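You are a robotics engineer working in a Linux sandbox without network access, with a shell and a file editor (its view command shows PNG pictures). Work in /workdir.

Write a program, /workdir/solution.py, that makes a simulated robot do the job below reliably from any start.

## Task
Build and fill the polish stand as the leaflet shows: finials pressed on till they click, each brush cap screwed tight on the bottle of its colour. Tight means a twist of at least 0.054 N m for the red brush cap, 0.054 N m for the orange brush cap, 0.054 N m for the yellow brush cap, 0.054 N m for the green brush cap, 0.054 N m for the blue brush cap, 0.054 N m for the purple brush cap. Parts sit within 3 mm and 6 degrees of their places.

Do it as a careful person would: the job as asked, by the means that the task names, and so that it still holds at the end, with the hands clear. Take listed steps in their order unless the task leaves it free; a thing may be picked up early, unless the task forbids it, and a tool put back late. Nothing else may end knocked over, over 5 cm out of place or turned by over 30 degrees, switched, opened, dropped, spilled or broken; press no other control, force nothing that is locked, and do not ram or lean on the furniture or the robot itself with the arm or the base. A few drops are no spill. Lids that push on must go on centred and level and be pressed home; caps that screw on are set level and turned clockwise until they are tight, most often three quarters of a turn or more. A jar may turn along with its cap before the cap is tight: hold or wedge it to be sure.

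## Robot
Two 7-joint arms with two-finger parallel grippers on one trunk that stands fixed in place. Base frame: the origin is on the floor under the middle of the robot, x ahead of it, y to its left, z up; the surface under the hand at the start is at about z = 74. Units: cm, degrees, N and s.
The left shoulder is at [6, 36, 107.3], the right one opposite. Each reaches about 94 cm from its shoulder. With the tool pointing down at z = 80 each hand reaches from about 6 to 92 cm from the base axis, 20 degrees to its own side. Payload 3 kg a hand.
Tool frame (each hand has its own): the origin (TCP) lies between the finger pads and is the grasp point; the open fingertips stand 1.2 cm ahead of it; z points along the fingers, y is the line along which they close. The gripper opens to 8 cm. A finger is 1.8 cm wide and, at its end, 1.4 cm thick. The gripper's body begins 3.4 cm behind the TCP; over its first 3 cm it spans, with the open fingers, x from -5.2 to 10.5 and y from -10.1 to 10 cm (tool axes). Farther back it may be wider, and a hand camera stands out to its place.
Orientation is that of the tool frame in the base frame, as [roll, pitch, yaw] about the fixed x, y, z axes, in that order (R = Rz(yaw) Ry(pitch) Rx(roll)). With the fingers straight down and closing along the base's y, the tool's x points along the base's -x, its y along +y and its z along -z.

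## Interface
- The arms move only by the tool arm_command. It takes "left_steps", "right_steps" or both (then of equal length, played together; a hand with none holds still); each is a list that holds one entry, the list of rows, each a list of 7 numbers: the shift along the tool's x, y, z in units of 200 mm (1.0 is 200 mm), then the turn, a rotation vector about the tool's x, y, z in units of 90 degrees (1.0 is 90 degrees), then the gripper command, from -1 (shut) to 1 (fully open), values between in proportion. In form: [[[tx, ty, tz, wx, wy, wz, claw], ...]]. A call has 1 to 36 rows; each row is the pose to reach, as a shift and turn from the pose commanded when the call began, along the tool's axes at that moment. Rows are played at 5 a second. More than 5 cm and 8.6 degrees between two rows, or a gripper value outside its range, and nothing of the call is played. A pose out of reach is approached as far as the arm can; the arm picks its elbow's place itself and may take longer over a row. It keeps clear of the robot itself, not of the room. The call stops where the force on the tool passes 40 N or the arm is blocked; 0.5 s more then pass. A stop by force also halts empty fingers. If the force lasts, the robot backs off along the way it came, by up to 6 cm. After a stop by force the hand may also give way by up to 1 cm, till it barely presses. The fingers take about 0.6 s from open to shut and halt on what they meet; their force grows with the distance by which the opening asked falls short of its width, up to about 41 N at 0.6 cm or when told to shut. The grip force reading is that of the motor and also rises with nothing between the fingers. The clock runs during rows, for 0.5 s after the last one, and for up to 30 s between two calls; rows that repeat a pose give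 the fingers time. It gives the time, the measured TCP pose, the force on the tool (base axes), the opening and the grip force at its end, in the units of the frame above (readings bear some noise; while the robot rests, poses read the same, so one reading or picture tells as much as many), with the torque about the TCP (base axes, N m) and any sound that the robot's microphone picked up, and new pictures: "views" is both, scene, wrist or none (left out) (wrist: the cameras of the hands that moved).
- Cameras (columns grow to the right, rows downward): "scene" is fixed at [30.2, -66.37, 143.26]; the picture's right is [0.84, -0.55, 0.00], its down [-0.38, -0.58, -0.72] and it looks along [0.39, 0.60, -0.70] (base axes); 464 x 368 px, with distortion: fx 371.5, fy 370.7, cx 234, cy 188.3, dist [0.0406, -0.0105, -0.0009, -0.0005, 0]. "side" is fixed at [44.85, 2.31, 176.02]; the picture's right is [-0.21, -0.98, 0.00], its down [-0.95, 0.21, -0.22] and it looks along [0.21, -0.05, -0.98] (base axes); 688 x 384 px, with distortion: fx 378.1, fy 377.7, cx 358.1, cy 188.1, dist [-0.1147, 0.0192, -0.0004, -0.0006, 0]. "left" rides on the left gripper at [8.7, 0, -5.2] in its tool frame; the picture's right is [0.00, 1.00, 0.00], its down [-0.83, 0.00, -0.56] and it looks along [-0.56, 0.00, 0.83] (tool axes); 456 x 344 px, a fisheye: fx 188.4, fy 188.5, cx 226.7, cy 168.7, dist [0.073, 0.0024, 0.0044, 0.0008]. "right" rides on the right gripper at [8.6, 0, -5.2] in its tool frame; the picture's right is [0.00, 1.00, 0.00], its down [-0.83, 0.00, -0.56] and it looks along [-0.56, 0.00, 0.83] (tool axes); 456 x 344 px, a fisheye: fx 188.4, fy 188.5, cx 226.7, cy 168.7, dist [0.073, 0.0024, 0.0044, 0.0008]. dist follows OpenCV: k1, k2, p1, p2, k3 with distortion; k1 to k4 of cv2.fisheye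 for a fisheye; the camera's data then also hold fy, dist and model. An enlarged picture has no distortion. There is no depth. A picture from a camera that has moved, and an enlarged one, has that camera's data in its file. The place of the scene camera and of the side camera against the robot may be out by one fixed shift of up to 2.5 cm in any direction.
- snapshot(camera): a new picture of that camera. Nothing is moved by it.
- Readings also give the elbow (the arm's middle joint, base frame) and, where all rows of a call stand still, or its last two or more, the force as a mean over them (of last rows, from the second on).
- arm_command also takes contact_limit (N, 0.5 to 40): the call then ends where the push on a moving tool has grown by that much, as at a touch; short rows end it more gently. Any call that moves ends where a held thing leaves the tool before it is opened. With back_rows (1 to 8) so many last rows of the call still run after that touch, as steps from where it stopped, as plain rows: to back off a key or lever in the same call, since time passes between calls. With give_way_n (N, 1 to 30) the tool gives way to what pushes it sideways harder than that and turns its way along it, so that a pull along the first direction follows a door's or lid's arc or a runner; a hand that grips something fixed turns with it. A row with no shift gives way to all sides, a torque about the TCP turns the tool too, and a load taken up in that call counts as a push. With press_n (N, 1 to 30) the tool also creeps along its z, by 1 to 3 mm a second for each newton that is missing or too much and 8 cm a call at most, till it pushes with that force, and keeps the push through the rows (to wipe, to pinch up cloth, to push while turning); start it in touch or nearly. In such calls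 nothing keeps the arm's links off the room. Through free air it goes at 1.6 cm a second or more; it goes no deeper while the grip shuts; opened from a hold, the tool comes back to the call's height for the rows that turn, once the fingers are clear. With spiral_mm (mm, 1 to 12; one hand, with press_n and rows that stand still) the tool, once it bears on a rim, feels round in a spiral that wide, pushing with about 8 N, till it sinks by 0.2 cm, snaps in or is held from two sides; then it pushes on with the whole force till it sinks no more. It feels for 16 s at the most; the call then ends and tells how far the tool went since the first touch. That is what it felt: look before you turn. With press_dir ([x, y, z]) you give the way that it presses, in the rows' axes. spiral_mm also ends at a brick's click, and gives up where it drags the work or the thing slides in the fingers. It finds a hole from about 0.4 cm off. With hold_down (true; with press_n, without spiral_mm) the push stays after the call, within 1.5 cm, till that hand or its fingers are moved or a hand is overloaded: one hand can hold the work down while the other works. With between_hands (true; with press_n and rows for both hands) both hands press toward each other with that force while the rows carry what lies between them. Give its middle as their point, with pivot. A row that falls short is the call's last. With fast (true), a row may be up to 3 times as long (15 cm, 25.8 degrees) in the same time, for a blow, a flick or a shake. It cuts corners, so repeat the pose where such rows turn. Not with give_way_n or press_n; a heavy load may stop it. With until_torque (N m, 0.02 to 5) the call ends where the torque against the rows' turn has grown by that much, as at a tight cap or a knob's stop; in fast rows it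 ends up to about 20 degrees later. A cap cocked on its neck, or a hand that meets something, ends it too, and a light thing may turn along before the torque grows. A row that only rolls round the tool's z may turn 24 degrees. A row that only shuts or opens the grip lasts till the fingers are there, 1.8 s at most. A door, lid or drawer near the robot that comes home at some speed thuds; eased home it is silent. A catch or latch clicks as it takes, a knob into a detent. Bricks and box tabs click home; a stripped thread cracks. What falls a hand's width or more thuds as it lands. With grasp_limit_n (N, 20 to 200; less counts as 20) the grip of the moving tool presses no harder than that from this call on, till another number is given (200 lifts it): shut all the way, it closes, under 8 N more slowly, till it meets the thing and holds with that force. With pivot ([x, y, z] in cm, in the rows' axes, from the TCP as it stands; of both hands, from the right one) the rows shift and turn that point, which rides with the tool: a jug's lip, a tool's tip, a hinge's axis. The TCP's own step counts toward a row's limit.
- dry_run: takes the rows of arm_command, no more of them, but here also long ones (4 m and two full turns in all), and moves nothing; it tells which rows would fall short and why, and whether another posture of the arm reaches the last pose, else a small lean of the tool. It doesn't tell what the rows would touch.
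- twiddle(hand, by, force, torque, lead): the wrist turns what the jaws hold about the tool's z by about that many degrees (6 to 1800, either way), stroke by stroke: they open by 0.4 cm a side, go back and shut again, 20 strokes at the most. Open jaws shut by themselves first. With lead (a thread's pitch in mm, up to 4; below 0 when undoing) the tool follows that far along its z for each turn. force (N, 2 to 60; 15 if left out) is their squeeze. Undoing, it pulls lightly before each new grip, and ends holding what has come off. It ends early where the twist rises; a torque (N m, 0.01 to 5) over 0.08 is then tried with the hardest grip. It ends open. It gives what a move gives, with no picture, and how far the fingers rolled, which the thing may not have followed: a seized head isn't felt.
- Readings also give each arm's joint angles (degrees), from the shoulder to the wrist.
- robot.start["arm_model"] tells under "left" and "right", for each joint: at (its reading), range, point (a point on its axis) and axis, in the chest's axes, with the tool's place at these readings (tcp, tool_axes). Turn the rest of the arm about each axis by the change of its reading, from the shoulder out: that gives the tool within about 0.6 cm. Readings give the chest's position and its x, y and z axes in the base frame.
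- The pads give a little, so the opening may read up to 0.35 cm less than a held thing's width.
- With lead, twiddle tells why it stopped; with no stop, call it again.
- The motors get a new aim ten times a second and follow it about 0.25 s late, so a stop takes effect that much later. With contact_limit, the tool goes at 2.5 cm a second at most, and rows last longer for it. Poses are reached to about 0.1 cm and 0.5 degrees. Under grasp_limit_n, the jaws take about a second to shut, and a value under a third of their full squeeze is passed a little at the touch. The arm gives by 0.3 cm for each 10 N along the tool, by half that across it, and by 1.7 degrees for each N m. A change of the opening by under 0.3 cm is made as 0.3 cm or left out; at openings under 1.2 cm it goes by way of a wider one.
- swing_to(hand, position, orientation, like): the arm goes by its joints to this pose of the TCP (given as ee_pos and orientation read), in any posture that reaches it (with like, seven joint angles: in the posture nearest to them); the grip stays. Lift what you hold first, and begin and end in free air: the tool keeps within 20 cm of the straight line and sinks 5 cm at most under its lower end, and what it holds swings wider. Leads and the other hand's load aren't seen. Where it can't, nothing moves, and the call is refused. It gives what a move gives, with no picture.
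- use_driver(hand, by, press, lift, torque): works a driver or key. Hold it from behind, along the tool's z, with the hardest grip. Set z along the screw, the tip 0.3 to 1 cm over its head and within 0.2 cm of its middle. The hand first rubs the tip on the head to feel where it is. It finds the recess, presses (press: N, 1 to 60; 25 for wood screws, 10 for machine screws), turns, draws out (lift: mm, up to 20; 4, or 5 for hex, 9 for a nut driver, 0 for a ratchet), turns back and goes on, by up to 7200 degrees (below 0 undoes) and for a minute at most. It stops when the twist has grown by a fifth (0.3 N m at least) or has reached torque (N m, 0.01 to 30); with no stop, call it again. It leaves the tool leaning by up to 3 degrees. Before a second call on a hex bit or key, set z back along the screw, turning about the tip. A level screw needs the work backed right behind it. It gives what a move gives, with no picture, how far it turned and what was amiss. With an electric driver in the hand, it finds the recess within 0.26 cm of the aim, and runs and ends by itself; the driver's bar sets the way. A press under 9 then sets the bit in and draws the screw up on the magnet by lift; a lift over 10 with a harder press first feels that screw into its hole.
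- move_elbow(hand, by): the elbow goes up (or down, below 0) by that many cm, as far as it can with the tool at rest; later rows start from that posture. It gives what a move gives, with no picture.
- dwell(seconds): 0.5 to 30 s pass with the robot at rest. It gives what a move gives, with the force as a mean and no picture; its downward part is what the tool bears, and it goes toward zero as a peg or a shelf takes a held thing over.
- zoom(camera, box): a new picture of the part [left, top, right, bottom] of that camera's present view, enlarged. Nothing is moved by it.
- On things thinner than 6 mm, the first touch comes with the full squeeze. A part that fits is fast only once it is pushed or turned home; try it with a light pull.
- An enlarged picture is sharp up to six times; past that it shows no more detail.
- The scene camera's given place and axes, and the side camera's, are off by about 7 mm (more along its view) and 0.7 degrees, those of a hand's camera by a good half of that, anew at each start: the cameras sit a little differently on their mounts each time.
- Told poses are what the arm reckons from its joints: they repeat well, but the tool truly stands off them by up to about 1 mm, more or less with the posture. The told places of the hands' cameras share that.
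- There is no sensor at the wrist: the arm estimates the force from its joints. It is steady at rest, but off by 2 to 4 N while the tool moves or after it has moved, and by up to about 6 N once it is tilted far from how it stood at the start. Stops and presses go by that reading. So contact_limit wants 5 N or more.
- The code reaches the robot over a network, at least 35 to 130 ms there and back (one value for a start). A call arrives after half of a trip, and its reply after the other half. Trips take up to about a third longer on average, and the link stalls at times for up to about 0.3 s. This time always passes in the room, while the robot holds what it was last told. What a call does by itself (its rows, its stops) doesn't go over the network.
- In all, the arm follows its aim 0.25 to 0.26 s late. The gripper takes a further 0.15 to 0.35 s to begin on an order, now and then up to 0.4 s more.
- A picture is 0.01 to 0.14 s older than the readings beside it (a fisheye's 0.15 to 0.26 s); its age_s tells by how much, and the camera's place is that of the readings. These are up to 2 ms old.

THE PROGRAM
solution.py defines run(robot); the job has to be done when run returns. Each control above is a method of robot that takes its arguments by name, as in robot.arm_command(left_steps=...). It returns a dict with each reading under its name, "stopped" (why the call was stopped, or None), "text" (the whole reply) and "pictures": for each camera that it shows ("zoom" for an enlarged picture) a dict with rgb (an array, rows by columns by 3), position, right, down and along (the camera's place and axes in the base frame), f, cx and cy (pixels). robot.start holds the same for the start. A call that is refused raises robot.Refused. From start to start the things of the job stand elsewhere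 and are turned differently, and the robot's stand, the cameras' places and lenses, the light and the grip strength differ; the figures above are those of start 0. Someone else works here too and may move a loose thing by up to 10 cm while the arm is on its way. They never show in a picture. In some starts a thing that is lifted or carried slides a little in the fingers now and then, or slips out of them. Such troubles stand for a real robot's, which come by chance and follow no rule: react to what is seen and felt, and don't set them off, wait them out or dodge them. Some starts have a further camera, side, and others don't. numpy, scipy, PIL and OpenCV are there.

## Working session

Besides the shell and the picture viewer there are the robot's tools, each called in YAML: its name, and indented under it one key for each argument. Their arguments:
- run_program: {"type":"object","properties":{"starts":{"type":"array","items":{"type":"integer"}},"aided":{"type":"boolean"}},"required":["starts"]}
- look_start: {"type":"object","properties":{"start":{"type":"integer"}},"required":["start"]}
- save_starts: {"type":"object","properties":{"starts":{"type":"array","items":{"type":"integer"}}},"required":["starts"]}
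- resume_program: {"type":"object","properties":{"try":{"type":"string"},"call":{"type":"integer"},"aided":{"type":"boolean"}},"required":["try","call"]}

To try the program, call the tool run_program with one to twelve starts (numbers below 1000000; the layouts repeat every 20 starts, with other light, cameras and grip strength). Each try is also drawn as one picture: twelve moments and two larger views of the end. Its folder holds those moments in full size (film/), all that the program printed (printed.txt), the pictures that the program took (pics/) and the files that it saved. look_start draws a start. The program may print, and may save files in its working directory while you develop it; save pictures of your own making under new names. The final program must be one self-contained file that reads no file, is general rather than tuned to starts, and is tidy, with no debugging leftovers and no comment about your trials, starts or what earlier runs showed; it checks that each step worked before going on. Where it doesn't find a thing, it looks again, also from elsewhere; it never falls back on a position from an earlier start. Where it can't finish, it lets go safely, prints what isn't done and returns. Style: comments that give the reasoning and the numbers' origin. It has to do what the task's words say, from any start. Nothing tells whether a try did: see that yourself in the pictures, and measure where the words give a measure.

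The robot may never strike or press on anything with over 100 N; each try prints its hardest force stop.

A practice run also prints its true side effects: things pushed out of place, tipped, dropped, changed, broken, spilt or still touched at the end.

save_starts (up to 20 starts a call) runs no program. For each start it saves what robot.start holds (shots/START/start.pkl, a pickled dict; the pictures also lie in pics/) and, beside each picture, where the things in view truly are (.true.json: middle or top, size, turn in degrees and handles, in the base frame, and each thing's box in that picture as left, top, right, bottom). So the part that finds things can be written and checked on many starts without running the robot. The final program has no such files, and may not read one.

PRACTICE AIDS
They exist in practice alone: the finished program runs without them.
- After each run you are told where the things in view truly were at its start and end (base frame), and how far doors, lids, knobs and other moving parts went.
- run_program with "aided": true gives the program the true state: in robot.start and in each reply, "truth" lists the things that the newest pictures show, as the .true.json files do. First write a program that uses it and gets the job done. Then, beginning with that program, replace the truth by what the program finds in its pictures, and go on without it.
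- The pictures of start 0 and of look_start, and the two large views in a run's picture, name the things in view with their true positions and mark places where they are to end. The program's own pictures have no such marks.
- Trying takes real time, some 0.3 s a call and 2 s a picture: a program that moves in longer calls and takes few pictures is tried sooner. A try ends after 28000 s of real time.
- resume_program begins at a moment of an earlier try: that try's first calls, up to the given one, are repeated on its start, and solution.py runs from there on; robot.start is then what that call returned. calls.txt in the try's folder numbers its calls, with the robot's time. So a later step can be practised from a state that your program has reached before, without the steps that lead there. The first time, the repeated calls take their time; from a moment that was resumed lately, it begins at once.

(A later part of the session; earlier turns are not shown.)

View /workdir/v/a.png

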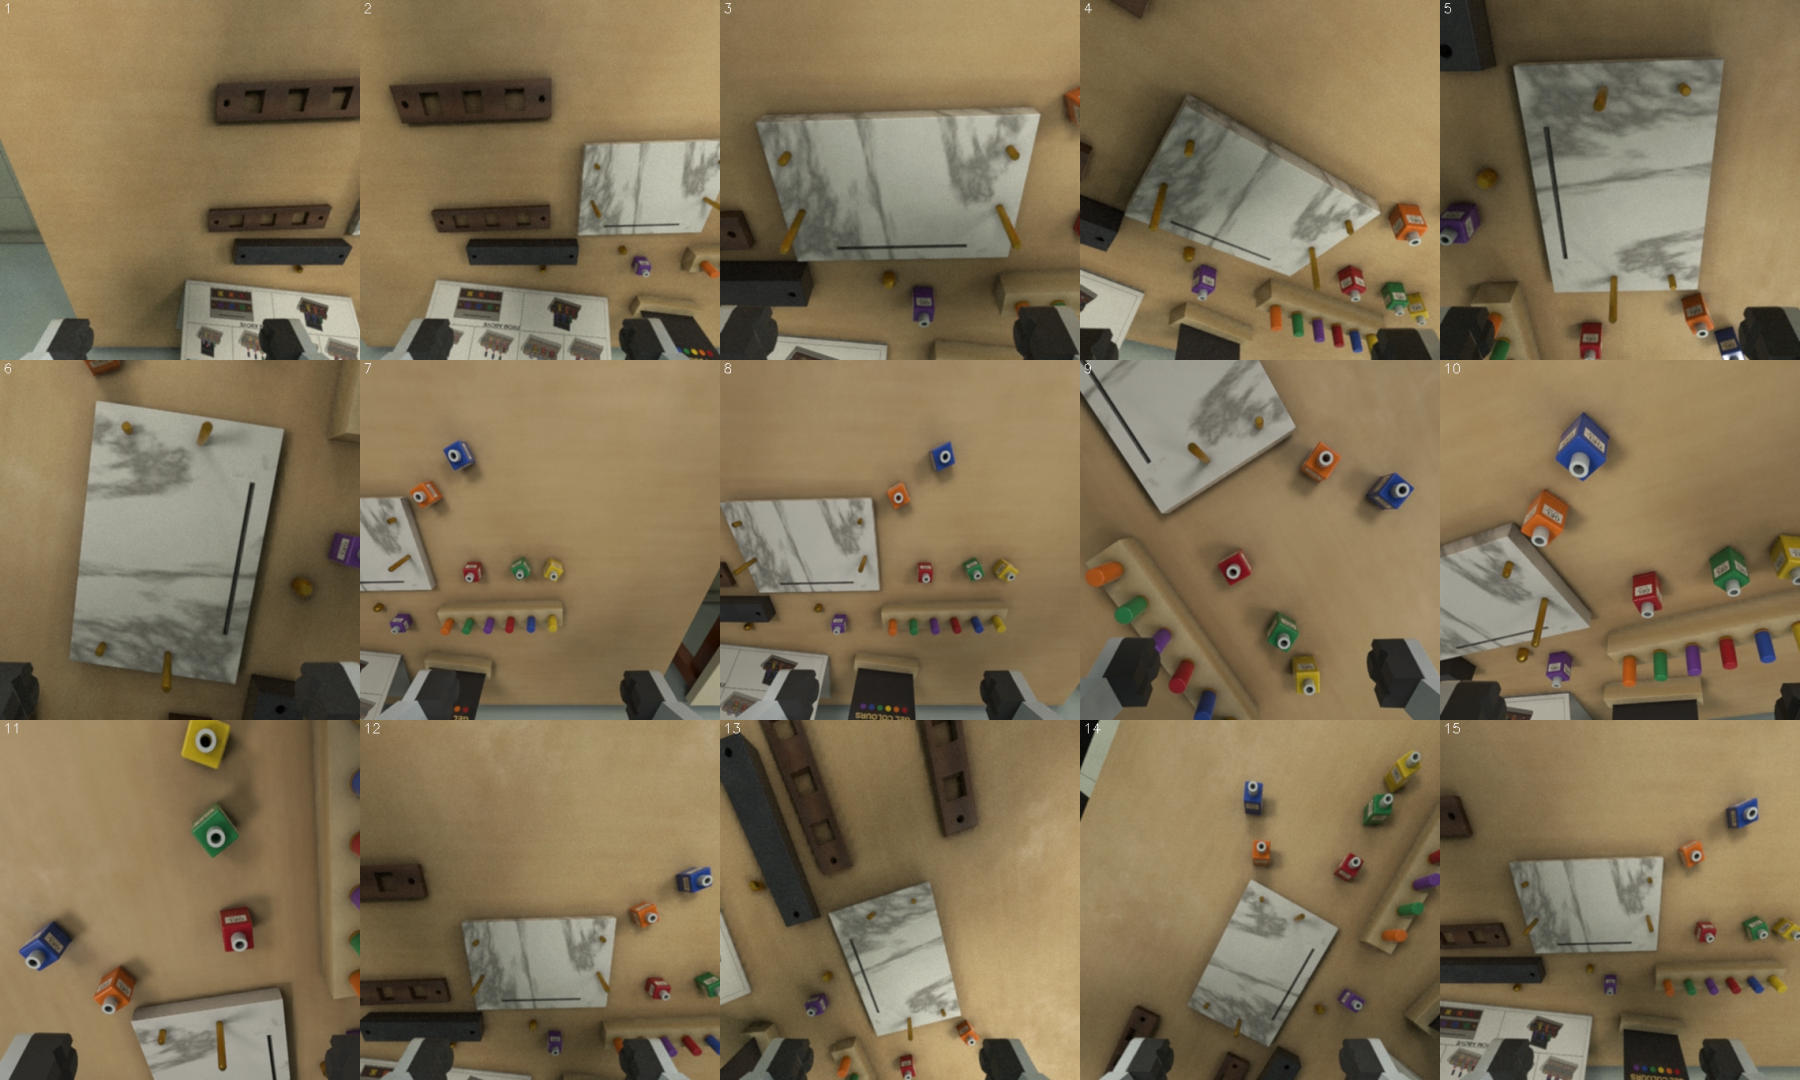

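```bash
cd /workdir && ls -la . src dev && wc -l src/*.py && cat build.py && cat src/a_geometry.py src/b_shapes.py src/c_parts.py
```

```text
.:
total 148
drwxr-xr-x 10 agent agent  4096 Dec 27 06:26 .
drwxr-xr-x 22 root  root   4096 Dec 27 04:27 ..
-rw-r--r--  1 agent agent   509 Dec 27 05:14 build.py
drwxr-xr-x  2 agent agent  4096 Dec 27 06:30 dev
-rw-r--r--  1 agent agent   690 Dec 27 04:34 mont.py
drwxr-xr-x  2 agent agent  4096 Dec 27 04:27 pics
-rw-r--r--  1 agent agent  1078 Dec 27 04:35 reach.py
drwxr-xr-x 54 agent agent  4096 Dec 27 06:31 runs
drwxr-xr-x 22 agent agent  4096 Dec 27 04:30 shots
-rw-r--r--  1 agent agent 88967 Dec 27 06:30 solution.py
drwxr-xr-x  2 agent agent  4096 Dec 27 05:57 src
drwxr-xr-x  2 agent agent  4096 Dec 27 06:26 src_old1
drwxr-xr-x  3 agent agent  4096 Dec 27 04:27 start0
-rw-r--r--  1 agent agent   913 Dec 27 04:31 tr.py
drwxr-xr-x  2 agent agent  4096 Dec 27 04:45 v

dev:
total 1176
drwxr-xr-x  2 agent agent   4096 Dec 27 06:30 .
drwxr-xr-x 10 agent agent   4096 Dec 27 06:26 ..
-rw-r--r--  1 agent agent   3256 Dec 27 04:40 base0.py
-rw-r--r--  1 agent agent 154384 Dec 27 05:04 cal.pkl
-rw-r--r--  1 agent agent 864149 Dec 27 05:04 col.pkl
-rw-r--r--  1 agent agent   1308 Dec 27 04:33 e1.py
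-rw-r--r--  1 agent agent   1962 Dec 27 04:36 e2.py
-rw-r--r--  1 agent agent   1759 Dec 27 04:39 e3.py
-rw-r--r--  1 agent agent   2752 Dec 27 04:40 e4.py
-rw-r--r--  1 agent agent   1277 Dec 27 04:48 e5.py
-rw-r--r--  1 agent agent    366 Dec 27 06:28 full.py
-rw-r--r--  1 agent agent   4373 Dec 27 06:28 hook.py
-rw-r--r--  1 agent agent    554 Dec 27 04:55 lf.py
-rw-r--r--  1 agent agent   1005 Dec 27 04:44 m1.py
-rw-r--r--  1 agent agent    624 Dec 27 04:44 m2.py
-rw-r--r--  1 agent agent   2010 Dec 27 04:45 m3.py
-rw-r--r--  1 agent agent   2847 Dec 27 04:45 m4.py
-rw-r--r--  1 agent agent   5812 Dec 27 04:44 meas.py
-rw-r--r--  1 agent agent   1628 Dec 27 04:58 off.py
-rw-r--r--  1 agent agent    538 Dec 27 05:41 pv.py
-rw-r--r--  1 agent agent    768 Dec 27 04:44 q.pkl
-rw-r--r--  1 agent agent   1940 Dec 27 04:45 q2.pkl
-rw-r--r--  1 agent agent   2525 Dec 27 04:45 q3.pkl
-rw-r--r--  1 agent agent   1416 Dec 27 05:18 rp.py
-rw-r--r--  1 agent agent    261 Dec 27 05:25 sub.py
-rw-r--r--  1 agent agent   1124 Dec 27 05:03 t1.py
-rw-r--r--  1 agent agent   1535 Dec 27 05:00 t2.py
-rw-r--r--  1 agent agent   3653 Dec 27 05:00 t3.py
-rw-r--r--  1 agent agent   3645 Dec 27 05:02 t4.py
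-rw-r--r--  1 agent agent   2671 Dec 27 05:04 t5.py
-rw-r--r--  1 agent agent   2686 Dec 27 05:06 t6.py
-rw-r--r--  1 agent agent   2489 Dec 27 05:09 t7.py
-rw-r--r--  1 agent agent    330 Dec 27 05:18 u1.py
-rw-r--r--  1 agent agent    393 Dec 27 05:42 u2.py
-rw-r--r--  1 agent agent    499 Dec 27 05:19 u3.py
-rw-r--r--  1 agent agent    853 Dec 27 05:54 u4.py
-rw-r--r--  1 agent agent    980 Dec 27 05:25 x1.py
-rw-r--r--  1 agent agent    727 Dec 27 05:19 x2.py
-rw-r--r--  1 agent agent    558 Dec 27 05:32 x3.py
-rw-r--r--  1 agent agent    775 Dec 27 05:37 x4.py
-rw-r--r--  1 agent agent    751 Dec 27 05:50 x5.py
-rw-r--r--  1 agent agent    257 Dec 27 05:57 x6.py
-rw-r--r--  1 agent agent    740 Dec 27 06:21 x7.py
-rw-r--r--  1 agent agent    103 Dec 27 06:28 x8.py
-rw-r--r--  1 agent agent    271 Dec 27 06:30 x9.py

src:
total 108
drwxr-xr-x  2 agent agent  4096 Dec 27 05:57 .
drwxr-xr-x 10 agent agent  4096 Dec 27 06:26 ..
-rw-r--r--  1 agent agent  1657 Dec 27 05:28 a_geometry.py
-rw-r--r--  1 agent agent  8827 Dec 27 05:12 b_shapes.py
-rw-r--r--  1 agent agent  5082 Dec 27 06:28 c_parts.py
-rw-r--r--  1 agent agent  8122 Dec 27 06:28 d_vision.py
-rw-r--r--  1 agent agent  9223 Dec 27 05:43 e_search.py
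-rw-r--r--  1 agent agent 11697 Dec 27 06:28 f_arm.py
-rw-r--r--  1 agent agent  3907 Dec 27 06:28 g_plan.py
-rw-r--r--  1 agent agent 12122 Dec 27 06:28 h_scene.py
-rw-r--r--  1 agent agent 14797 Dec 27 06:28 i_job.py
-rw-r--r--  1 agent agent  8889 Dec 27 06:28 j_steps.py
   67 src/a_geometry.py
  154 src/b_shapes.py
  103 src/c_parts.py
  159 src/d_vision.py
  171 src/e_search.py
  233 src/f_arm.py
   77 src/g_plan.py
  227 src/h_scene.py
  279 src/i_job.py
  176 src/j_steps.py
 1646 total
import sys,glob,base64,zlib
"build.py final | build.py dev [experiment.py [state.pkl]]"
src=''.join(open(f).read() for f in sorted(glob.glob('/workdir/src/[a-z]*_*.py')))
if sys.argv[1]!='final':
    src+=open('/workdir/dev/hook.py').read()
    if len(sys.argv)>3: src+='\nSTATE=%r\n'%base64.b64encode(zlib.compress(open(sys.argv[3],'rb').read()))
    if len(sys.argv)>2: src+=open(sys.argv[2]).read()
else: src=src.rstrip()+'\n'
compile(src,'solution.py','exec'); open('/workdir/solution.py','w').write(src)
import collections
import functools
import itertools
import math

import cv2
import numpy as np
from numpy.linalg import inv
from scipy.spatial.transform import Rotation

# ----------------------------------------------------------------------------------------------
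# Poses are 4 x 4 matrices; lengths are in cm and angles in degrees throughout.
# ----------------------------------------------------------------------------------------------

TABLE = 74.0  # height of the table top, from the task sheet
X, Y, Z = np.eye(3)


def pose(position=(0, 0, 0), rotation=np.eye(3)):
    T = np.eye(4)
    T[:3, :3], T[:3, 3] = rotation, position
    return T


def shift(x=0.0, y=0.0, z=0.0):
    return pose((x, y, z))


def turn(vector):
    """A turn given as a rotation vector."""
    return pose(rotation=Rotation.from_rotvec(vector, degrees=True).as_matrix())


def turn_of(T):
    """The rotation vector of a pose."""
    return Rotation.from_matrix(T[:3, :3]).as_rotvec(degrees=True)


def apply(T, points):
    return points @ T[:3, :3].T + T[:3, 3]


def screw(step):
    """A small shift (three numbers) and turn (three more) as a pose."""
    return pose(step[:3]) @ turn(step[3:])


def unit(v):
    return v / (np.linalg.norm(v, axis=-1, keepdims=True) + 1e-12)


def norm(v):
    return float(np.linalg.norm(v))


def wrap(angle):
    return (angle + 180) % 360 - 180


def spread(low, high, step):
    """Evenly spaced values from low to high, about one step apart."""
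    return np.linspace(low, high, max(2, round((high - low) / step) + 1))


def grid(*axes):
    return np.stack(np.meshgrid(*axes, indexing="ij"), -1).reshape(-1, len(axes))


# ----------------------------------------------------------------------------------------------
# Shapes. One model per kind of thing serves for finding it, measuring it and keeping clear of it.
# ----------------------------------------------------------------------------------------------

# A solid is the room between five pairs of planes, which makes a box or an eight-sided prism.
FACES = np.array([X, Y, Z, unit(X + Y), unit(X - Y)])


class Shape:
    """Geometry in the thing's own frame: z up from its underside, x along its length.

    turns lists the turns about z that leave it looking the same; step is the spacing of the
    points that stand for its surface.
    """

    def __init__(self, turns=(0,), step=1.0):
        self.turns, self.step = turns, step
        self.centres, self.halves = np.zeros((0, 3)), np.zeros((0, 5))
        self.edges = np.zeros((0, 16))  # point, tangent, two normals, rounding, two weights, solid
        self.limbs = np.zeros((0, 8))  # axis x, y, radius, z, normal r, normal z, side, solid
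        self.skin = np.zeros((0, 7))  # point, normal, solid
        self.painted = []  # the solids that have the thing's own colour

    def solid(self, centre, half, is_round=False):
        corner = half[0] if is_round else (half[0] + half[1]) / math.sqrt(2)
        self.centres = np.vstack([self.centres, centre])
        self.halves = np.vstack([self.halves, [*half, corner, corner]])
        return self

    def _rows(self, *columns):
        count = max(len(c) for c in columns if np.ndim(c) == 2)
        columns += (len(self.centres) - 1,)
        return np.hstack([np.broadcast_to(c, (count, np.size(c) if np.ndim(c) < 2 else c.shape[1]))
                          for c in columns])

    def edge(self, points, tangent, first, second, rounding=0.0, weights=(1, 0.3)):
        """An edge between faces with these normals. Seen as an outline it is sharp; seen as a
        crease between two lit faces it is soft, hence a weight for either case."""
        core = points - rounding * (first + second)
        self.edges = np.vstack([self.edges, self._rows(core, tangent, first, second, rounding, weights)])

    def line(self, start, end, first, second, rounding=0.0, weights=(1, 0.3)):
        start, end = np.array(start, float), np.array(end, float)
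        length = norm(end - start)
        inset = min(0.3, length / 4) / length  # corners are rounded, so stay off them
        along = spread(inset, 1 - inset, 0.6 * self.step / length)[:, None]
        self.edge(start + along * (end - start), unit(end - start), first, second, rounding, weights)

    def frame(self, x, y, z, hx, hy, face=Z, outward=1, rounding=0.0, weights=(1, 0.3)):
        """The rim of a rectangle: of a block, or with outward = -1 of a hole."""
        for side, along, reach, half in ((X, Y, hx, hy), (Y, X, hy, hx)):
            for sign in (-1, 1):
                middle = np.array([x, y, z]) + sign * reach * side
                self.line(middle - half * along, middle + half * along, face, outward * sign * side,
                          rounding, weights)

    def ring(self, x, y, z, radius, face=Z, outward=1, rounding=0.0, weights=(1, 0.3)):
        """The rim of a circle; without a face it is a painted band."""
        angle = np.radians(np.arange(0, 360, 15))
        out = np.c_[np.cos(angle), np.sin(angle), 0 * angle]
        self.edge([x, y, z] + radius * out, np.cross(Z, out), out if face is None else face,
                  outward * out, rounding, weights)

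    def box(self, hx, hy, bottom, top, rounding=0.1, painted=True, foot=0.3):
        half, centre = np.array([hx, hy, (top - bottom) / 2]), np.array([0, 0, (top + bottom) / 2])
        self.solid(centre, half)
        self.painted += [len(self.centres) - 1] * painted
        self.frame(0, 0, top, hx, hy, Z, 1, rounding)
        self.frame(0, 0, bottom, hx, hy, -Z, 1, rounding, (foot, 0.3))  # shadow blurs the foot
        for sx, sy in itertools.product((-1, 1), repeat=2):
            self.line((sx * hx, sy * hy, bottom), (sx * hx, sy * hy, top), sx * X, sy * Y, rounding)
        for axis, sign in itertools.product(range(3), (-1, 1)):
            inner = np.maximum(half - 0.25, half / 2)
            spans = [[sign * half[k]] if k == axis else spread(-inner[k], inner[k], self.step)
                     for k in range(3)]
            self.skin = np.vstack([self.skin, self._rows(centre + grid(*spans), sign * FACES[axis])])
        return self

    def lathe(self, x, y, profile, rounding=0.0, painted=True, foot=0.3):
        """A round body with this profile of (radius, height), from the bottom up."""
        (low_r, bottom), (top_r, top) = profile[0], profile[-1]
        widest = max(r for r, _ in profile)
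        self.solid((x, y, (top + bottom) / 2), (widest, widest, (top - bottom) / 2), True)
        self.painted += [len(self.centres) - 1] * painted
        angle = np.radians(np.arange(0, 360, 30))
        out = np.c_[np.cos(angle), np.sin(angle), 0 * angle]
        for (r0, z0), (r1, z1) in zip(profile, profile[1:]):
            nr, nz = unit(np.array([z1 - z0, r0 - r1]))
            for f in spread(0.12, 0.88, 0.3 / (z1 - z0)):
                r, z = r0 + f * (r1 - r0), z0 + f * (z1 - z0)
                self.limbs = np.vstack([self.limbs, self._rows(x, y, r, z, nr, nz, np.array([[-1], [1]]))])
                self.skin = np.vstack([self.skin, self._rows([x, y, z] + r * out, nr * out + nz * Z)])
        self.skin = np.vstack([self.skin, self._rows([x, y, top] + 0.6 * top_r * out, Z)])
        self.ring(x, y, top, top_r, Z, 1, rounding)
        self.ring(x, y, bottom, low_r, -Z, 1, 0.0, (foot, 0.3))
        return self

    def bare(self, where):
        """Leaves out the surface points of holes and labels, where the colour is not to be seen."""
        self.skin = self.skin[~where(*self.skin[:, :3].T)]

    def outline(self, eye):
        """The edges that face an eye: points, tangents, outward normals (zero for creases),
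        weights and the solid of each."""
        core, tangent, first, second = np.split(self.edges[:, :12], 4, axis=1)
        rounding, as_outline, as_crease, solid = self.edges[:, 12:].T
        sight = unit(eye - core)
        lit_first, lit_second = (first * sight).sum(1) > 0.02, (second * sight).sum(1) > 0.02
        crease = (lit_first & lit_second)[:, None]
        middle, across = unit(first + second), unit(np.cross(tangent, sight))
        across *= np.sign((across * middle).sum(1))[:, None]
        points = core + rounding[:, None] * np.where(crease, middle, across)
        weight = np.where(crease[:, 0], as_crease, as_outline) * (lit_first | lit_second)

        # The outline of a round body runs where its normal is square to the line of sight.
        x, y, radius, z, nr, nz, side, limb_solid = self.limbs.T
        cosine = (radius - nz * (eye[2] - z) / nr) / (np.hypot(eye[0] - x, eye[1] - y) + 1e-9)
        angle = np.arctan2(eye[1] - y, eye[0] - x) + side * np.arccos(np.clip(cosine, -1, 1))
        out = np.c_[np.cos(angle), np.sin(angle), 0 * angle]
        nr, nz = nr[:, None], nz[:, None]
        result = (np.vstack([points, np.c_[x, y, z] + radius[:, None] * out]),
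                  np.vstack([tangent, nr * Z - nz * out]),
                  np.vstack([across * ~crease, nr * out + nz * Z]),
                  np.r_[weight, abs(cosine) < 0.95], np.r_[solid, limb_solid].astype(int))
        return [column[result[3] > 0] for column in result]

    def distances(self, points):
        """How far each point lies outside the shape (a little short beside corners)."""
        offsets = abs((points @ FACES.T)[:, None] - self.centres @ FACES.T)
        return (offsets - self.halves).max(2).min(1)

    def cloud(self):
        """Points all over the surface, the edges among them."""
        edges = self.edges[:, :3] + self.edges[:, 12:13] * (self.edges[:, 6:9] + self.edges[:, 9:12])
        return np.vstack([edges, self.skin[:, :3]])

    def corners(self):
        signs = grid((-1, 1), (-1, 1), (-1, 1))
        return self.centres[:, None] + signs * self.halves[:, None, :3]

    def hides(self, eye, points, own_solid=None, grow=0.06):
        """Which points it covers from the eye. The last 0.4 cm of each line of sight are left out,
        so that a thing does not hide what merely stands on it."""
        sight = points - eye
        sight = (sight - 0.4 * unit(sight)) @ FACES.T + 1e-9
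        start = (self.centres - eye) @ FACES.T
        one, other = ((start + s * (self.halves + grow)) / sight[:, None] for s in (-1, 1))
        enter, leave = np.minimum(one, other).max(2), np.maximum(one, other).min(2)
        hit = (enter < leave) & (enter < 1) & (enter > 0)
        if own_solid is not None:
            hit[np.arange(len(points)), own_solid] = False
        return hit.any(1)


# The parts' sizes were measured in enlarged pictures from the hand cameras, the depths of holes by
# touch. In the slab's frame x points to the right and y to the back, as the leaflet draws it.
SLAB_HEIGHT, RISER_HEIGHT, BAR_HEIGHT = 2.2, 3.4, 1.4
POST_X, POST_Y, POST_TOP = 9.8, 1.2, 8.0  # the tall posts
PIN_Y, PIN_TOP = -5.0, 3.9  # the short pins in front of them
SLOT_Y, SLOT_DEPTH = 6.2, 1.6
WELL_PITCH, WELL_HALF = 6.0, 1.37
FINIAL_HEIGHT, NECK_TOP, CAP_HEIGHT, STEM = 1.82, 4.7, 3.57, 2.8
RACK_HEIGHT, RACK_PITCH = 3.4, 4.2
SIGN_HALF, SIGN_HEIGHT, HOLDER_HEIGHT, HOLDER_FLOOR = 7.0, 16.5, 2.95, 0.4
ROUND = tuple(range(0, 360, 15))


def slab_shape():
    shape = Shape((0,), 1.5).box(11.8, 8.0, 0, SLAB_HEIGHT)
    shape.frame(0, SLOT_Y, SLAB_HEIGHT, SIGN_HALF + 0.06, 0.25, Z, -1, 0.0, (1, 0))
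    for x, (y, top) in itertools.product((-POST_X, POST_X), ((POST_Y, POST_TOP), (PIN_Y, PIN_TOP))):
        shape.lathe(x, y, [(0.4, SLAB_HEIGHT), (0.4, top - 0.32), (0.29, top - 0.02)], painted=False)
    return shape


def beam_shape(height, wells):
    """The riser or a well bar: a block with a hole for a post near each end."""
    shape = Shape((0, 180), 1.0).box(11.19, 2.29, 0, height, 0.09)
    for x in (-POST_X, POST_X):
        shape.ring(x, 0, height, 0.46, Z, -1, 0.05, (0.5, 0.3))
    for well in wells:
        shape.frame(well, 0, height, WELL_HALF, WELL_HALF, Z, -1, 0.05)
        shape.bare(lambda x, y, z: (abs(x - well) < WELL_HALF + 0.2) & (abs(y) < WELL_HALF + 0.2))
    return shape


def bottle_shape():
    """A square body on a narrower foot, with a label on each side and an open neck."""
    half, shoulder = 1.31, 3.62
    shape = Shape((0, 90, 180, 270), 0.5).box(half, half, 0, shoulder, 0.27, foot=0)
    shape.frame(0, 0, 0.14, 1.29, 1.29, -Z, 1, 0.03, (0.5, 0.3))
    for out in (X, Y, -X, -Y):
        left, right = (half * out + side * np.cross(Z, out) for side in (-0.9, 0.9))
        label = [left + 1.92 * Z, right + 1.92 * Z, right + 3.03 * Z, left + 3.03 * Z]
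        for k in range(4):
            shape.line(label[k - 1], label[k], out, out, 0.0, (0, 1))
    shape.bare(lambda x, y, z: (abs(z - 2.5) < 0.75) | (np.hypot(x, y) < 0.8))
    shape.lathe(0, 0, [(0.615, shoulder), (0.615, NECK_TOP)], painted=False)
    shape.ring(0, 0, NECK_TOP, 0.378, Z, -1, 0.0, (1, 0.7))
    return shape


def cap_shape(with_stem):
    """A brush cap; its frame lies at the rim, so the stem reaches below 0."""
    shape = Shape(ROUND, 0.5).lathe(0, 0, [(0.9, 0), (0.85, CAP_HEIGHT)], 0.11)
    shape.ring(0, 0, 0.42, 0.9, None, weights=(0, 0.4))
    if with_stem:
        stem = [(0.08, -STEM), (0.2, -2.3), (0.19, -1.6), (0.16, -1.5), (0.16, 0)]
        shape.lathe(0, 0, stem, painted=False, foot=0.5)
        shape.ring(0, 0, -1.55, 0.16, None, weights=(0, 0.5))  # where the black brush begins
    return shape


SHAPES = dict(
    slab=slab_shape(),
    riser=beam_shape(RISER_HEIGHT, ()),
    bar=beam_shape(BAR_HEIGHT, (-WELL_PITCH, 0, WELL_PITCH)),
    finial=Shape(ROUND, 0.4).lathe(0, 0, [(0.8, 0), (0.8, 1.34), (0.5, FINIAL_HEIGHT)]),
    bottle=bottle_shape(),
    cap=cap_shape(True),
    knob=cap_shape(False),  # what shows of a cap in the rack
    rack=Shape((0, 180)).box(12.7, 2.2, 0, RACK_HEIGHT, 0.03),
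    sign=Shape().box(SIGN_HALF, 0.2, 0, SIGN_HEIGHT, 0.03, foot=1),
    board=Shape((0, 180)).box(SIGN_HALF, 0.2, 0, SIGN_HEIGHT + HOLDER_FLOOR - HOLDER_HEIGHT, 0.03, foot=1),
    holder=Shape((0, 180)).box(8.0, 2.5, 0, HOLDER_HEIGHT, 0.03),  # board is what shows of the sign in it
    leaflet=Shape((0,), 2.0).box(21.0, 0.05, 0, 29.7, 0.0, foot=1))


@functools.cache
def hand_shape(gap):
    """The hand in the tool frame: sizes from the task sheet, the fingers' taper from pictures."""
    shape = Shape()
    blocks = [(-2.4, 2.4, -10.1, 10.1, -6.0, -3.4), (-2.9, 2.9, -10.1, 10.1, -11.0, -6.0),  # body
              (-5.2, -2.0, -1.4, 1.4, -8.3, -4.6),  # cable block
              (7.3, 10.8, -1.3, 1.3, -8.4, -5.0), (2.0, 8.0, -1.3, 1.3, -10.3, -7.0)]  # camera, stalk
    for side in (-1, 1):
        for half, inner, outer, back, front in ((0.9, 0, 1.45, -0.75, 1.2), (1.1, 0.2, 2.0, -1.6, -0.75),
                                                (1.15, 0.3, 2.6, -3.4, -1.6)):
            blocks.append((-half, half, *sorted(side * (gap / 2 + y) for y in (inner, outer)), back, front))
    for block in np.reshape(blocks, (-1, 3, 2)):
        shape.solid(block.mean(1), (block[:, 1] - block[:, 0]) / 2)
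    return shape.solid((0, 0, -19.0), (5.0, 5.0, 8.0), True)  # wrist


class Thing:
    """Something on the table. Its pose T is None while its place is not known."""

    def __init__(self, kind, colour, name=None, T=None):
        self.kind, self.colour, self.name, self.T = kind, colour, name or kind, T
        self.shape = SHAPES[kind]
        self.base = None  # the thing that it sits on or in
        self.tried = collections.Counter()  # how often each grasp has been used on it

    def corners(self, T=None):
        return apply(self.T if T is None else T, self.shape.corners().reshape(-1, 3))
```

```bash
cd /workdir && cat src/d_vision.py src/e_search.py
```

```text
# ----------------------------------------------------------------------------------------------
# Pictures and measuring.
# ----------------------------------------------------------------------------------------------

GAMMA = 2.2  # pictures are blurred in linear light, so edges are unbiased only there


def camera_pose(picture):
    axes = np.c_[picture["right"], picture["down"], picture["along"]]
    return pose(picture["position"], Rotation.from_matrix(axes).as_matrix())


class View:
    """An enlarged picture from a hand's camera, which is a plain pinhole picture.

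    The true camera pose is sag @ told @ eye.error: the arm's own error in this posture, the pose
    that the robot tells, and the error of the camera's mount.
    """

    def __init__(self, picture, eye, gap):
        self.eye, self.told, self.sag = eye, camera_pose(picture), np.eye(4)
        self.focal, self.centre = picture["f"], np.array([picture["cx"], picture["cy"]]) - 0.5
        self.image = cv2.GaussianBlur((picture["rgb"].astype(np.float32) / 255) ** GAMMA, (0, 0), 0.8)
        self.size = np.array(self.image.shape[1::-1])
        self.hand = hand_shape(gap)
        self.maps = {}

    @property
    def camera(self):
        return self.sag @ self.told @ self.eye.error

    @property
    def tool(self):
        return self.sag @ self.told @ inv(self.eye.mount)

    def project(self, points):
        local = apply(inv(self.camera), points)
        return local[..., :2] / np.maximum(local[..., 2:], 1e-3) * self.focal + self.centre

    def inside(self, pixels, border=5):
        return ((pixels > border) & (pixels < self.size - 1 - border)).all(-1)

    def unhidden(self, points, things, owner=None, solids=None):
        """Which points lie in the picture with neither a thing nor the fingers in front."""
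        eye = self.camera[:3, 3]
        seen = self.inside(self.project(points))
        local = inv(self.tool)
        seen[seen] = ~self.hand.hides(apply(local, eye), apply(local, points[seen]), grow=0.15)
        for thing in things:
            if seen.any():
                local = inv(thing.T)
                seen[seen] = ~thing.shape.hides(apply(local, eye), apply(local, points[seen]),
                                                solids[seen] if thing is owner else None)
        return seen

    def edges(self, thing, things):
        """The thing's edges that should show: points, tangents and weights."""
        points, tangents, _, weights, solids = thing.shape.outline(apply(inv(thing.T), self.camera[:3, 3]))
        points, tangents = apply(thing.T, points), tangents @ thing.T[:3, :3].T
        seen = self.unhidden(points, things, thing, solids)
        return points[seen], tangents[seen], weights[seen]

    def match(self, points, tangents, reach):
        """Looks across each edge, up to reach pixels, for the step in colour that it makes.
        Gives the direction of the search, how far off the step lies and how distinct it is."""
        pixels = self.project(points)
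        along = unit(self.project(points + 0.01 * tangents) - pixels)
        across = np.c_[-along[:, 1], along[:, 0]]
        offsets = np.arange(-reach - 1.5, reach + 1.6, 0.5)
        profile = 0
        for k in (-3, -1.5, 0, 1.5, 3):  # the mean along the edge evens out the grain
            at = (pixels[:, None] + across[:, None] * offsets[:, None] + k * along[:, None]).astype(np.float32)
            profile += cv2.remap(self.image, at, None, cv2.INTER_LINEAR, borderMode=cv2.BORDER_REPLICATE) / 5
        profile *= 255 / GAMMA * (profile.mean(1, keepdims=True) + 0.003) ** (1 / GAMMA - 1)
        steps, offsets = np.linalg.norm(profile[:, 4:] - profile[:, :-4], axis=2), offsets[3:-3]
        before, here, after = steps[:, :-2], steps[:, 1:-1], steps[:, 2:]
        peaks = (here >= before) & (here > after) & (here > 4)  # smaller steps are grain
        merit = peaks * np.sqrt(here) * np.exp(-(offsets / reach) ** 2)
        best = np.arange(len(points)), merit.argmax(1)
        a, b, c = before[best], here[best], after[best]
        offset = offsets[best[1]] + 0.25 * (a - c) / np.minimum(a - 2 * b + c, -1e-6)
        found = merit[best] > 0
        return across, np.where(found, offset, 0), found * np.minimum(b / 15, 1)


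class Freedom:
    """A way in which a fit may move things or cameras: along and about the axes of a frame, each
    with the spread that is expected beforehand (0 holds it still)."""

    def __init__(self, frame, spreads, things=(), views=(), eye=None):
        self.frame, self.spreads = frame, np.array(spreads, float)
        self.things, self.views, self.eye = things, views, eye
        self.total = np.zeros(6)

    def slopes(self, view, thing, points, gradient):
        """How the edges' offsets in this picture change with the six moves, or None."""
        frame, sign = self.frame, (thing in self.things) - (view in self.views)
        if view.eye is self.eye:
            frame, sign = view.camera, -1
        if not sign:
            return None
        gradient = gradient @ frame[:3, :3]
        return sign * np.c_[gradient, np.radians(np.cross(apply(inv(frame), points), gradient))]

    def move(self, step):
        self.total += step
        motion = self.frame @ screw(step) @ inv(self.frame)
        for thing in self.things:
            thing.T = motion @ thing.T
        for view in self.views:
            view.sag = motion @ view.sag
        if self.eye:
            self.eye.error = self.eye.error @ screw(step)


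def fit(views, subjects, things, freedoms, reaches=(0.4, 0.25, 0.15, 0.08, 0.05)):
    """Moves the freedoms till the subjects' edges lie on the steps in the pictures (Gauss-Newton
    with outliers damped). Each round searches within one of the reaches, in cm at the edge.
    Gives for each subject the share of its edges that were found and how many should show."""
    spreads = np.concatenate([f.spreads for f in freedoms]) + 1e-6
    for reach in reaches:
        rows, offsets, weights, widths = [], [], [], []
        support = {thing: np.zeros(2) for thing in subjects}
        for view, thing in itertools.product(views, subjects):
            points, tangents, weight = view.edges(thing, things)
            if not len(points):
                continue
            camera = view.camera
            local = apply(inv(camera), points)
            scale = view.focal / local[:, 2:]
            width = float(np.clip(reach * np.median(scale), 2, 40))
            across, offset, distinct = view.match(points, tangents, width)
            gradient = np.c_[across, -(across * local[:, :2] / local[:, 2:]).sum(1)] * scale @ camera[:3, :3].T
            slopes = (f.slopes(view, thing, points, gradient) for f in freedoms)
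            rows.append(np.hstack([np.zeros((len(points), 6)) if s is None else s for s in slopes]))
            offsets.append(offset)
            # An edge is good to half a pixel, and the models to about 0.02 cm.
            weights.append(weight * distinct / (0.5 ** 2 + (0.02 * scale[:, 0]) ** 2))
            widths.append(np.full(len(points), 0.3 * width))
            support[thing] += (weight * (distinct > 0) * (abs(offset) < 0.6 * width)).sum(), weight.sum()
        if not rows:
            break
        J, offsets, weights, widths = np.vstack(rows), *map(np.concatenate, (offsets, weights, widths))
        so_far, step = np.concatenate([f.total for f in freedoms]), np.zeros(len(spreads))
        for _ in range(6):
            damped = weights / (1 + ((J @ step - offsets) / widths) ** 2)
            step = np.linalg.solve(J.T @ (J * damped[:, None]) + np.diag(spreads ** -2),
                                   J.T @ (damped * offsets) - so_far / spreads ** 2)
        for freedom, part in zip(freedoms, step.reshape(-1, 6)):
            freedom.move(part)
    return {thing: (found / max(count, 1e-6), count) for thing, (found, count) in support.items()}


def share_found(support):
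    """The share of all the edges of a fit's subjects that were found."""
    shares, counts = np.array(list(support.values())).T
    return shares @ counts / (counts.sum() + 1e-6)


# ----------------------------------------------------------------------------------------------
# Finding things by their colour.
# ----------------------------------------------------------------------------------------------

# Colours are judged against the table's, which takes out each camera's cast and exposure. Gloss
# and blur only pull a colour toward the table's, so its hue holds: (hue, tolerance, least strength).
HUES = dict(red=(20, 18, 0.11), orange=(52, 13, 0.12), yellow=(87, 15, 0.11), brass=(79, 19, 0.085),
            green=(178, 32, 0.07), blue=(260, 11, 0.17), purple=(287, 15, 0.11), white=(246, 22, 0.055))


PRESENT = 0.65  # evidence for a thing in its place is 0.7 to 0.95; for a look-alike it stays under this


def ramp(value, middle, width):
    return np.clip((value - middle) / width + 0.5, 0, 1)


def colour_map(view, colour):
    """How much each pixel looks like this colour, from 0 to 1."""
    if colour not in view.maps:
        red, green, blue = cv2.split((cv2.GaussianBlur(view.image, (0, 0), 1) / view.eye.table) ** (1 / GAMMA))
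        total = red + green + blue + 0.05
        redness, warmth, light = (red - green) / total, ((red + green) / 2 - blue) / total, np.log(total / 3)
        strength, hue = np.hypot(redness, warmth), np.degrees(np.arctan2(warmth, redness))
        dull = ramp(-strength, -0.17, 0.04)
        if colour == "black":
            like = dull * ramp(-light, 0.45, 0.2) * ramp(-redness, -0.012, 0.016) * ramp(-warmth - light / 25, 0.04, 0.03)
        elif colour == "brown":
            like = ramp(-strength, -0.11, 0.04) * ramp(-light, 0.35, 0.2) * ramp(redness - 0.3 * warmth, 0.015, 0.016)
        else:
            middle, tolerance, least = HUES[colour]
            like = ramp(-abs(wrap(hue - middle)), -tolerance, 6) * ramp(strength, least, 0.04)
            if colour == "white":
                like *= dull * ramp(light, -0.6, 0.2)
        view.maps[colour] = like.astype(np.float32)
    return view.maps[colour]


def open_ground(view, thing, things):
    """The pixels in which to look for a thing: not the fingers, nor what has colours like its own."""
    mask = np.ones(view.size[::-1], np.float32)
    hulls = list(apply(view.tool, view.hand.corners()))
    for other in things:
        golden = {thing.colour, other.colour} == {"brass", "yellow"}
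        if other is not thing and (other.colour == thing.colour or golden or other.kind in ("leaflet", "sign")):
            hulls += list(apply(other.T, other.shape.corners()))
        elif other.kind == "slab" and thing.colour in ("brass", "yellow"):
            hulls += list(apply(other.T, other.shape.corners()[1:]))
    for hull in hulls:
        if apply(inv(view.camera), hull)[:, 2].min() > 0.5:
            cv2.fillConvexPoly(mask, cv2.convexHull(view.project(hull).round().astype(np.int32)), 0)
    return mask


def thin(points, count):
    return points[np.unique(np.linspace(0, len(points) - 1, count).astype(int))] if len(points) else points


def likeness(view, thing, mask, T, shifts):
    """For each shift of pose T: how much of the thing's colour lies within its outline, less how
    much lies just outside. A pose that is mostly out of sight counts for less."""
    shape, eye = thing.shape, apply(inv(T), view.camera[:3, 3])
    skin = shape.skin[np.isin(shape.skin[:, 6], shape.painted)]
    skin = skin[(unit(eye - skin[:, :3]) * skin[:, 3:6]).sum(1) > 0.25, :3]
    points, _, outward, _, solids = shape.outline(eye)
    halo = (points + 0.6 * shape.step * outward)[np.isin(solids, shape.painted) & outward.any(1)]
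    means = []
    for sample in (skin, halo):
        if not len(sample):
            return np.zeros(len(shifts))
        pixels = view.project(apply(T, thin(sample, 60)) + shifts[:, None]).astype(np.float32)
        seen = cv2.remap(mask, pixels, None, cv2.INTER_NEAREST)
        like = cv2.remap(colour_map(view, thing.colour), pixels, None, cv2.INTER_LINEAR)
        means.append(((like * seen).sum(1) / (seen.sum(1) + 1e-6), seen.mean(1)))
    (inner, inner_seen), (outer, outer_seen) = means
    enough = 0.25 if thing.kind == "leaflet" else 0.65  # no one picture holds the whole leaflet
    return (inner - outer) * np.minimum(np.minimum(inner_seen, outer_seen) / enough, 1)


def sweep(view, thing, mask, T, frame, reach, step, angles):
    """The best of the poses that T takes when shifted in the frame's x-y plane and turned about
    the frame's z: its likeness and the pose."""
    shifts = grid(spread(-reach, reach, step), spread(-reach, reach, step), [0]) @ frame[:3, :3].T
    best = (-1.0, T)
    for angle in angles:
        turned = frame @ turn(angle * Z) @ inv(frame) @ T
        scores = likeness(view, thing, mask, turned, shifts)
        if scores.max() > best[0]:
            best = (scores.max(), pose(shifts[scores.argmax()]) @ turned)
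    return best


def coloured(view, thing, things):
    """The share of the thing's surface that shows its colour, and the share that is in sight."""
    skin = thing.shape.skin[np.isin(thing.shape.skin[:, 6], thing.shape.painted)]
    eye = apply(inv(thing.T), view.camera[:3, 3])
    skin = skin[(unit(eye - skin[:, :3]) * skin[:, 3:6]).sum(1) > 0.25]
    points = apply(thing.T, skin[:, :3])
    seen = view.unhidden(points, things, thing, skin[:, 6].astype(int))
    if not seen.any():
        return 0.0, 0.0
    columns, rows = view.project(points[seen]).round().astype(int).T
    return colour_map(view, thing.colour)[rows, columns].mean(), seen.mean()


def on_table(thing, reach=0.5, angle=3.0, also=()):
    """The freedom of a thing that rests on something: it may slide and turn."""
    is_round = thing.shape.turns == ROUND and thing.T[2, 2] > 0.9
    return Freedom(pose(thing.T[:3, 3]), (reach, reach, 0, 0, 0, 0 if is_round else angle), [thing, *also])


def glimpses(view, thing, things, rests, area):
    """The poses that suit a thing's colour best in one picture, each with its likeness. rests are
    the poses, at x = y = 0, in which it may lie, each with the turns to try; area is (x from, x to,
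    y from, y to)."""
    mask, step = open_ground(view, thing, things), thing.shape.step
    like = colour_map(view, thing.colour) * mask
    middle = thing.shape.centres[0] / (4 if thing.kind == "leaflet" else 1)
    block = 10 * step
    probe = grid(*[spread(-block / 2, block / 2, step)] * 2, [0])
    results = []
    for rest, angles in rests:
        found = []
        for x, y in grid(spread(*area[:2], block), spread(*area[2:], block)):
            # Most blocks hold none of the colour and need no closer look.
            pixels = view.project(apply(shift(x, y) @ rest, middle) + probe[None]).astype(np.float32)
            if cv2.remap(like, pixels, None, cv2.INTER_NEAREST).sum() > 2:
                found.append(sweep(view, thing, mask, shift(x, y) @ rest, shift(x, y), 0.6 * block, step, angles))
        fine = (angles[1] - angles[0]) / 3 * np.arange(-2, 3) if len(angles) > 1 else [0]
        kept = []
        for score, T in sorted(found, key=lambda f: -f[0]):
            if score > 0.3 and len(kept) < 3 and all(norm(T[:3, 3] - U[:3, 3]) > 3 * step for U in kept):
                kept.append(T)
                results.append(sweep(view, thing, mask, T, pose(T[:3, 3]), step, step / 4, fine))
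    return results


def weigh(views, thing, things, starts, freedom=on_table, reaches=(0.4, 0.3, 0.2, 0.12)):
    """Fits a thing to the pictures from each of these poses. Gives the best evidence, which is the
    mean of the shares of its edges and of its colour that show, and the pose that has it. Where
    too little of it is in sight to tell, the evidence is 0."""
    best = (0.0, starts[0])
    for T in starts:
        trial = Thing(thing.kind, thing.colour, T=T)
        company = [other for other in things if other is not thing] + [trial]
        support, _ = fit(views, [trial], company, [freedom(trial)], reaches)[trial]
        share, sight = np.array([coloured(view, trial, company) for view in views]).T
        if sight.max() > (0.1 if thing.kind == "leaflet" else 0.3):
            evidence = (support + (share * sight).sum() / sight.sum()) / 2
            if evidence > best[0] + 0.01:  # among equals the earlier start is the likelier
                best = (evidence, trial.T)
    return best


def near(thing, T):
    """Starts for a fit round a pose. The long edges of a long thing fit anywhere along it."""
    steps = (0, -0.7, 0.7, -1.4, 1.4) if thing.shape.halves[0, 0] > 5 else (0,)
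    return [T @ shift(x) for x in steps]


def search(views, thing, things, rests, area, freedom=on_table):
    """Looks for a thing in some pictures. Gives its pose, or None."""
    others = [other for other in things if other is not thing]
    candidates = [glimpse for view in views for glimpse in glimpses(view, thing, others, rests, area)]
    best, best_pose = 0, None
    for score, T in sorted(candidates, key=lambda c: -c[0])[:8]:
        evidence, T = weigh(views, thing, others, [T], freedom)
        if evidence > PRESENT and evidence + score / 3 > best:
            best, best_pose = evidence + score / 3, T
    return None if best_pose is None else weigh(views, thing, others, near(thing, best_pose), freedom)[1]
```

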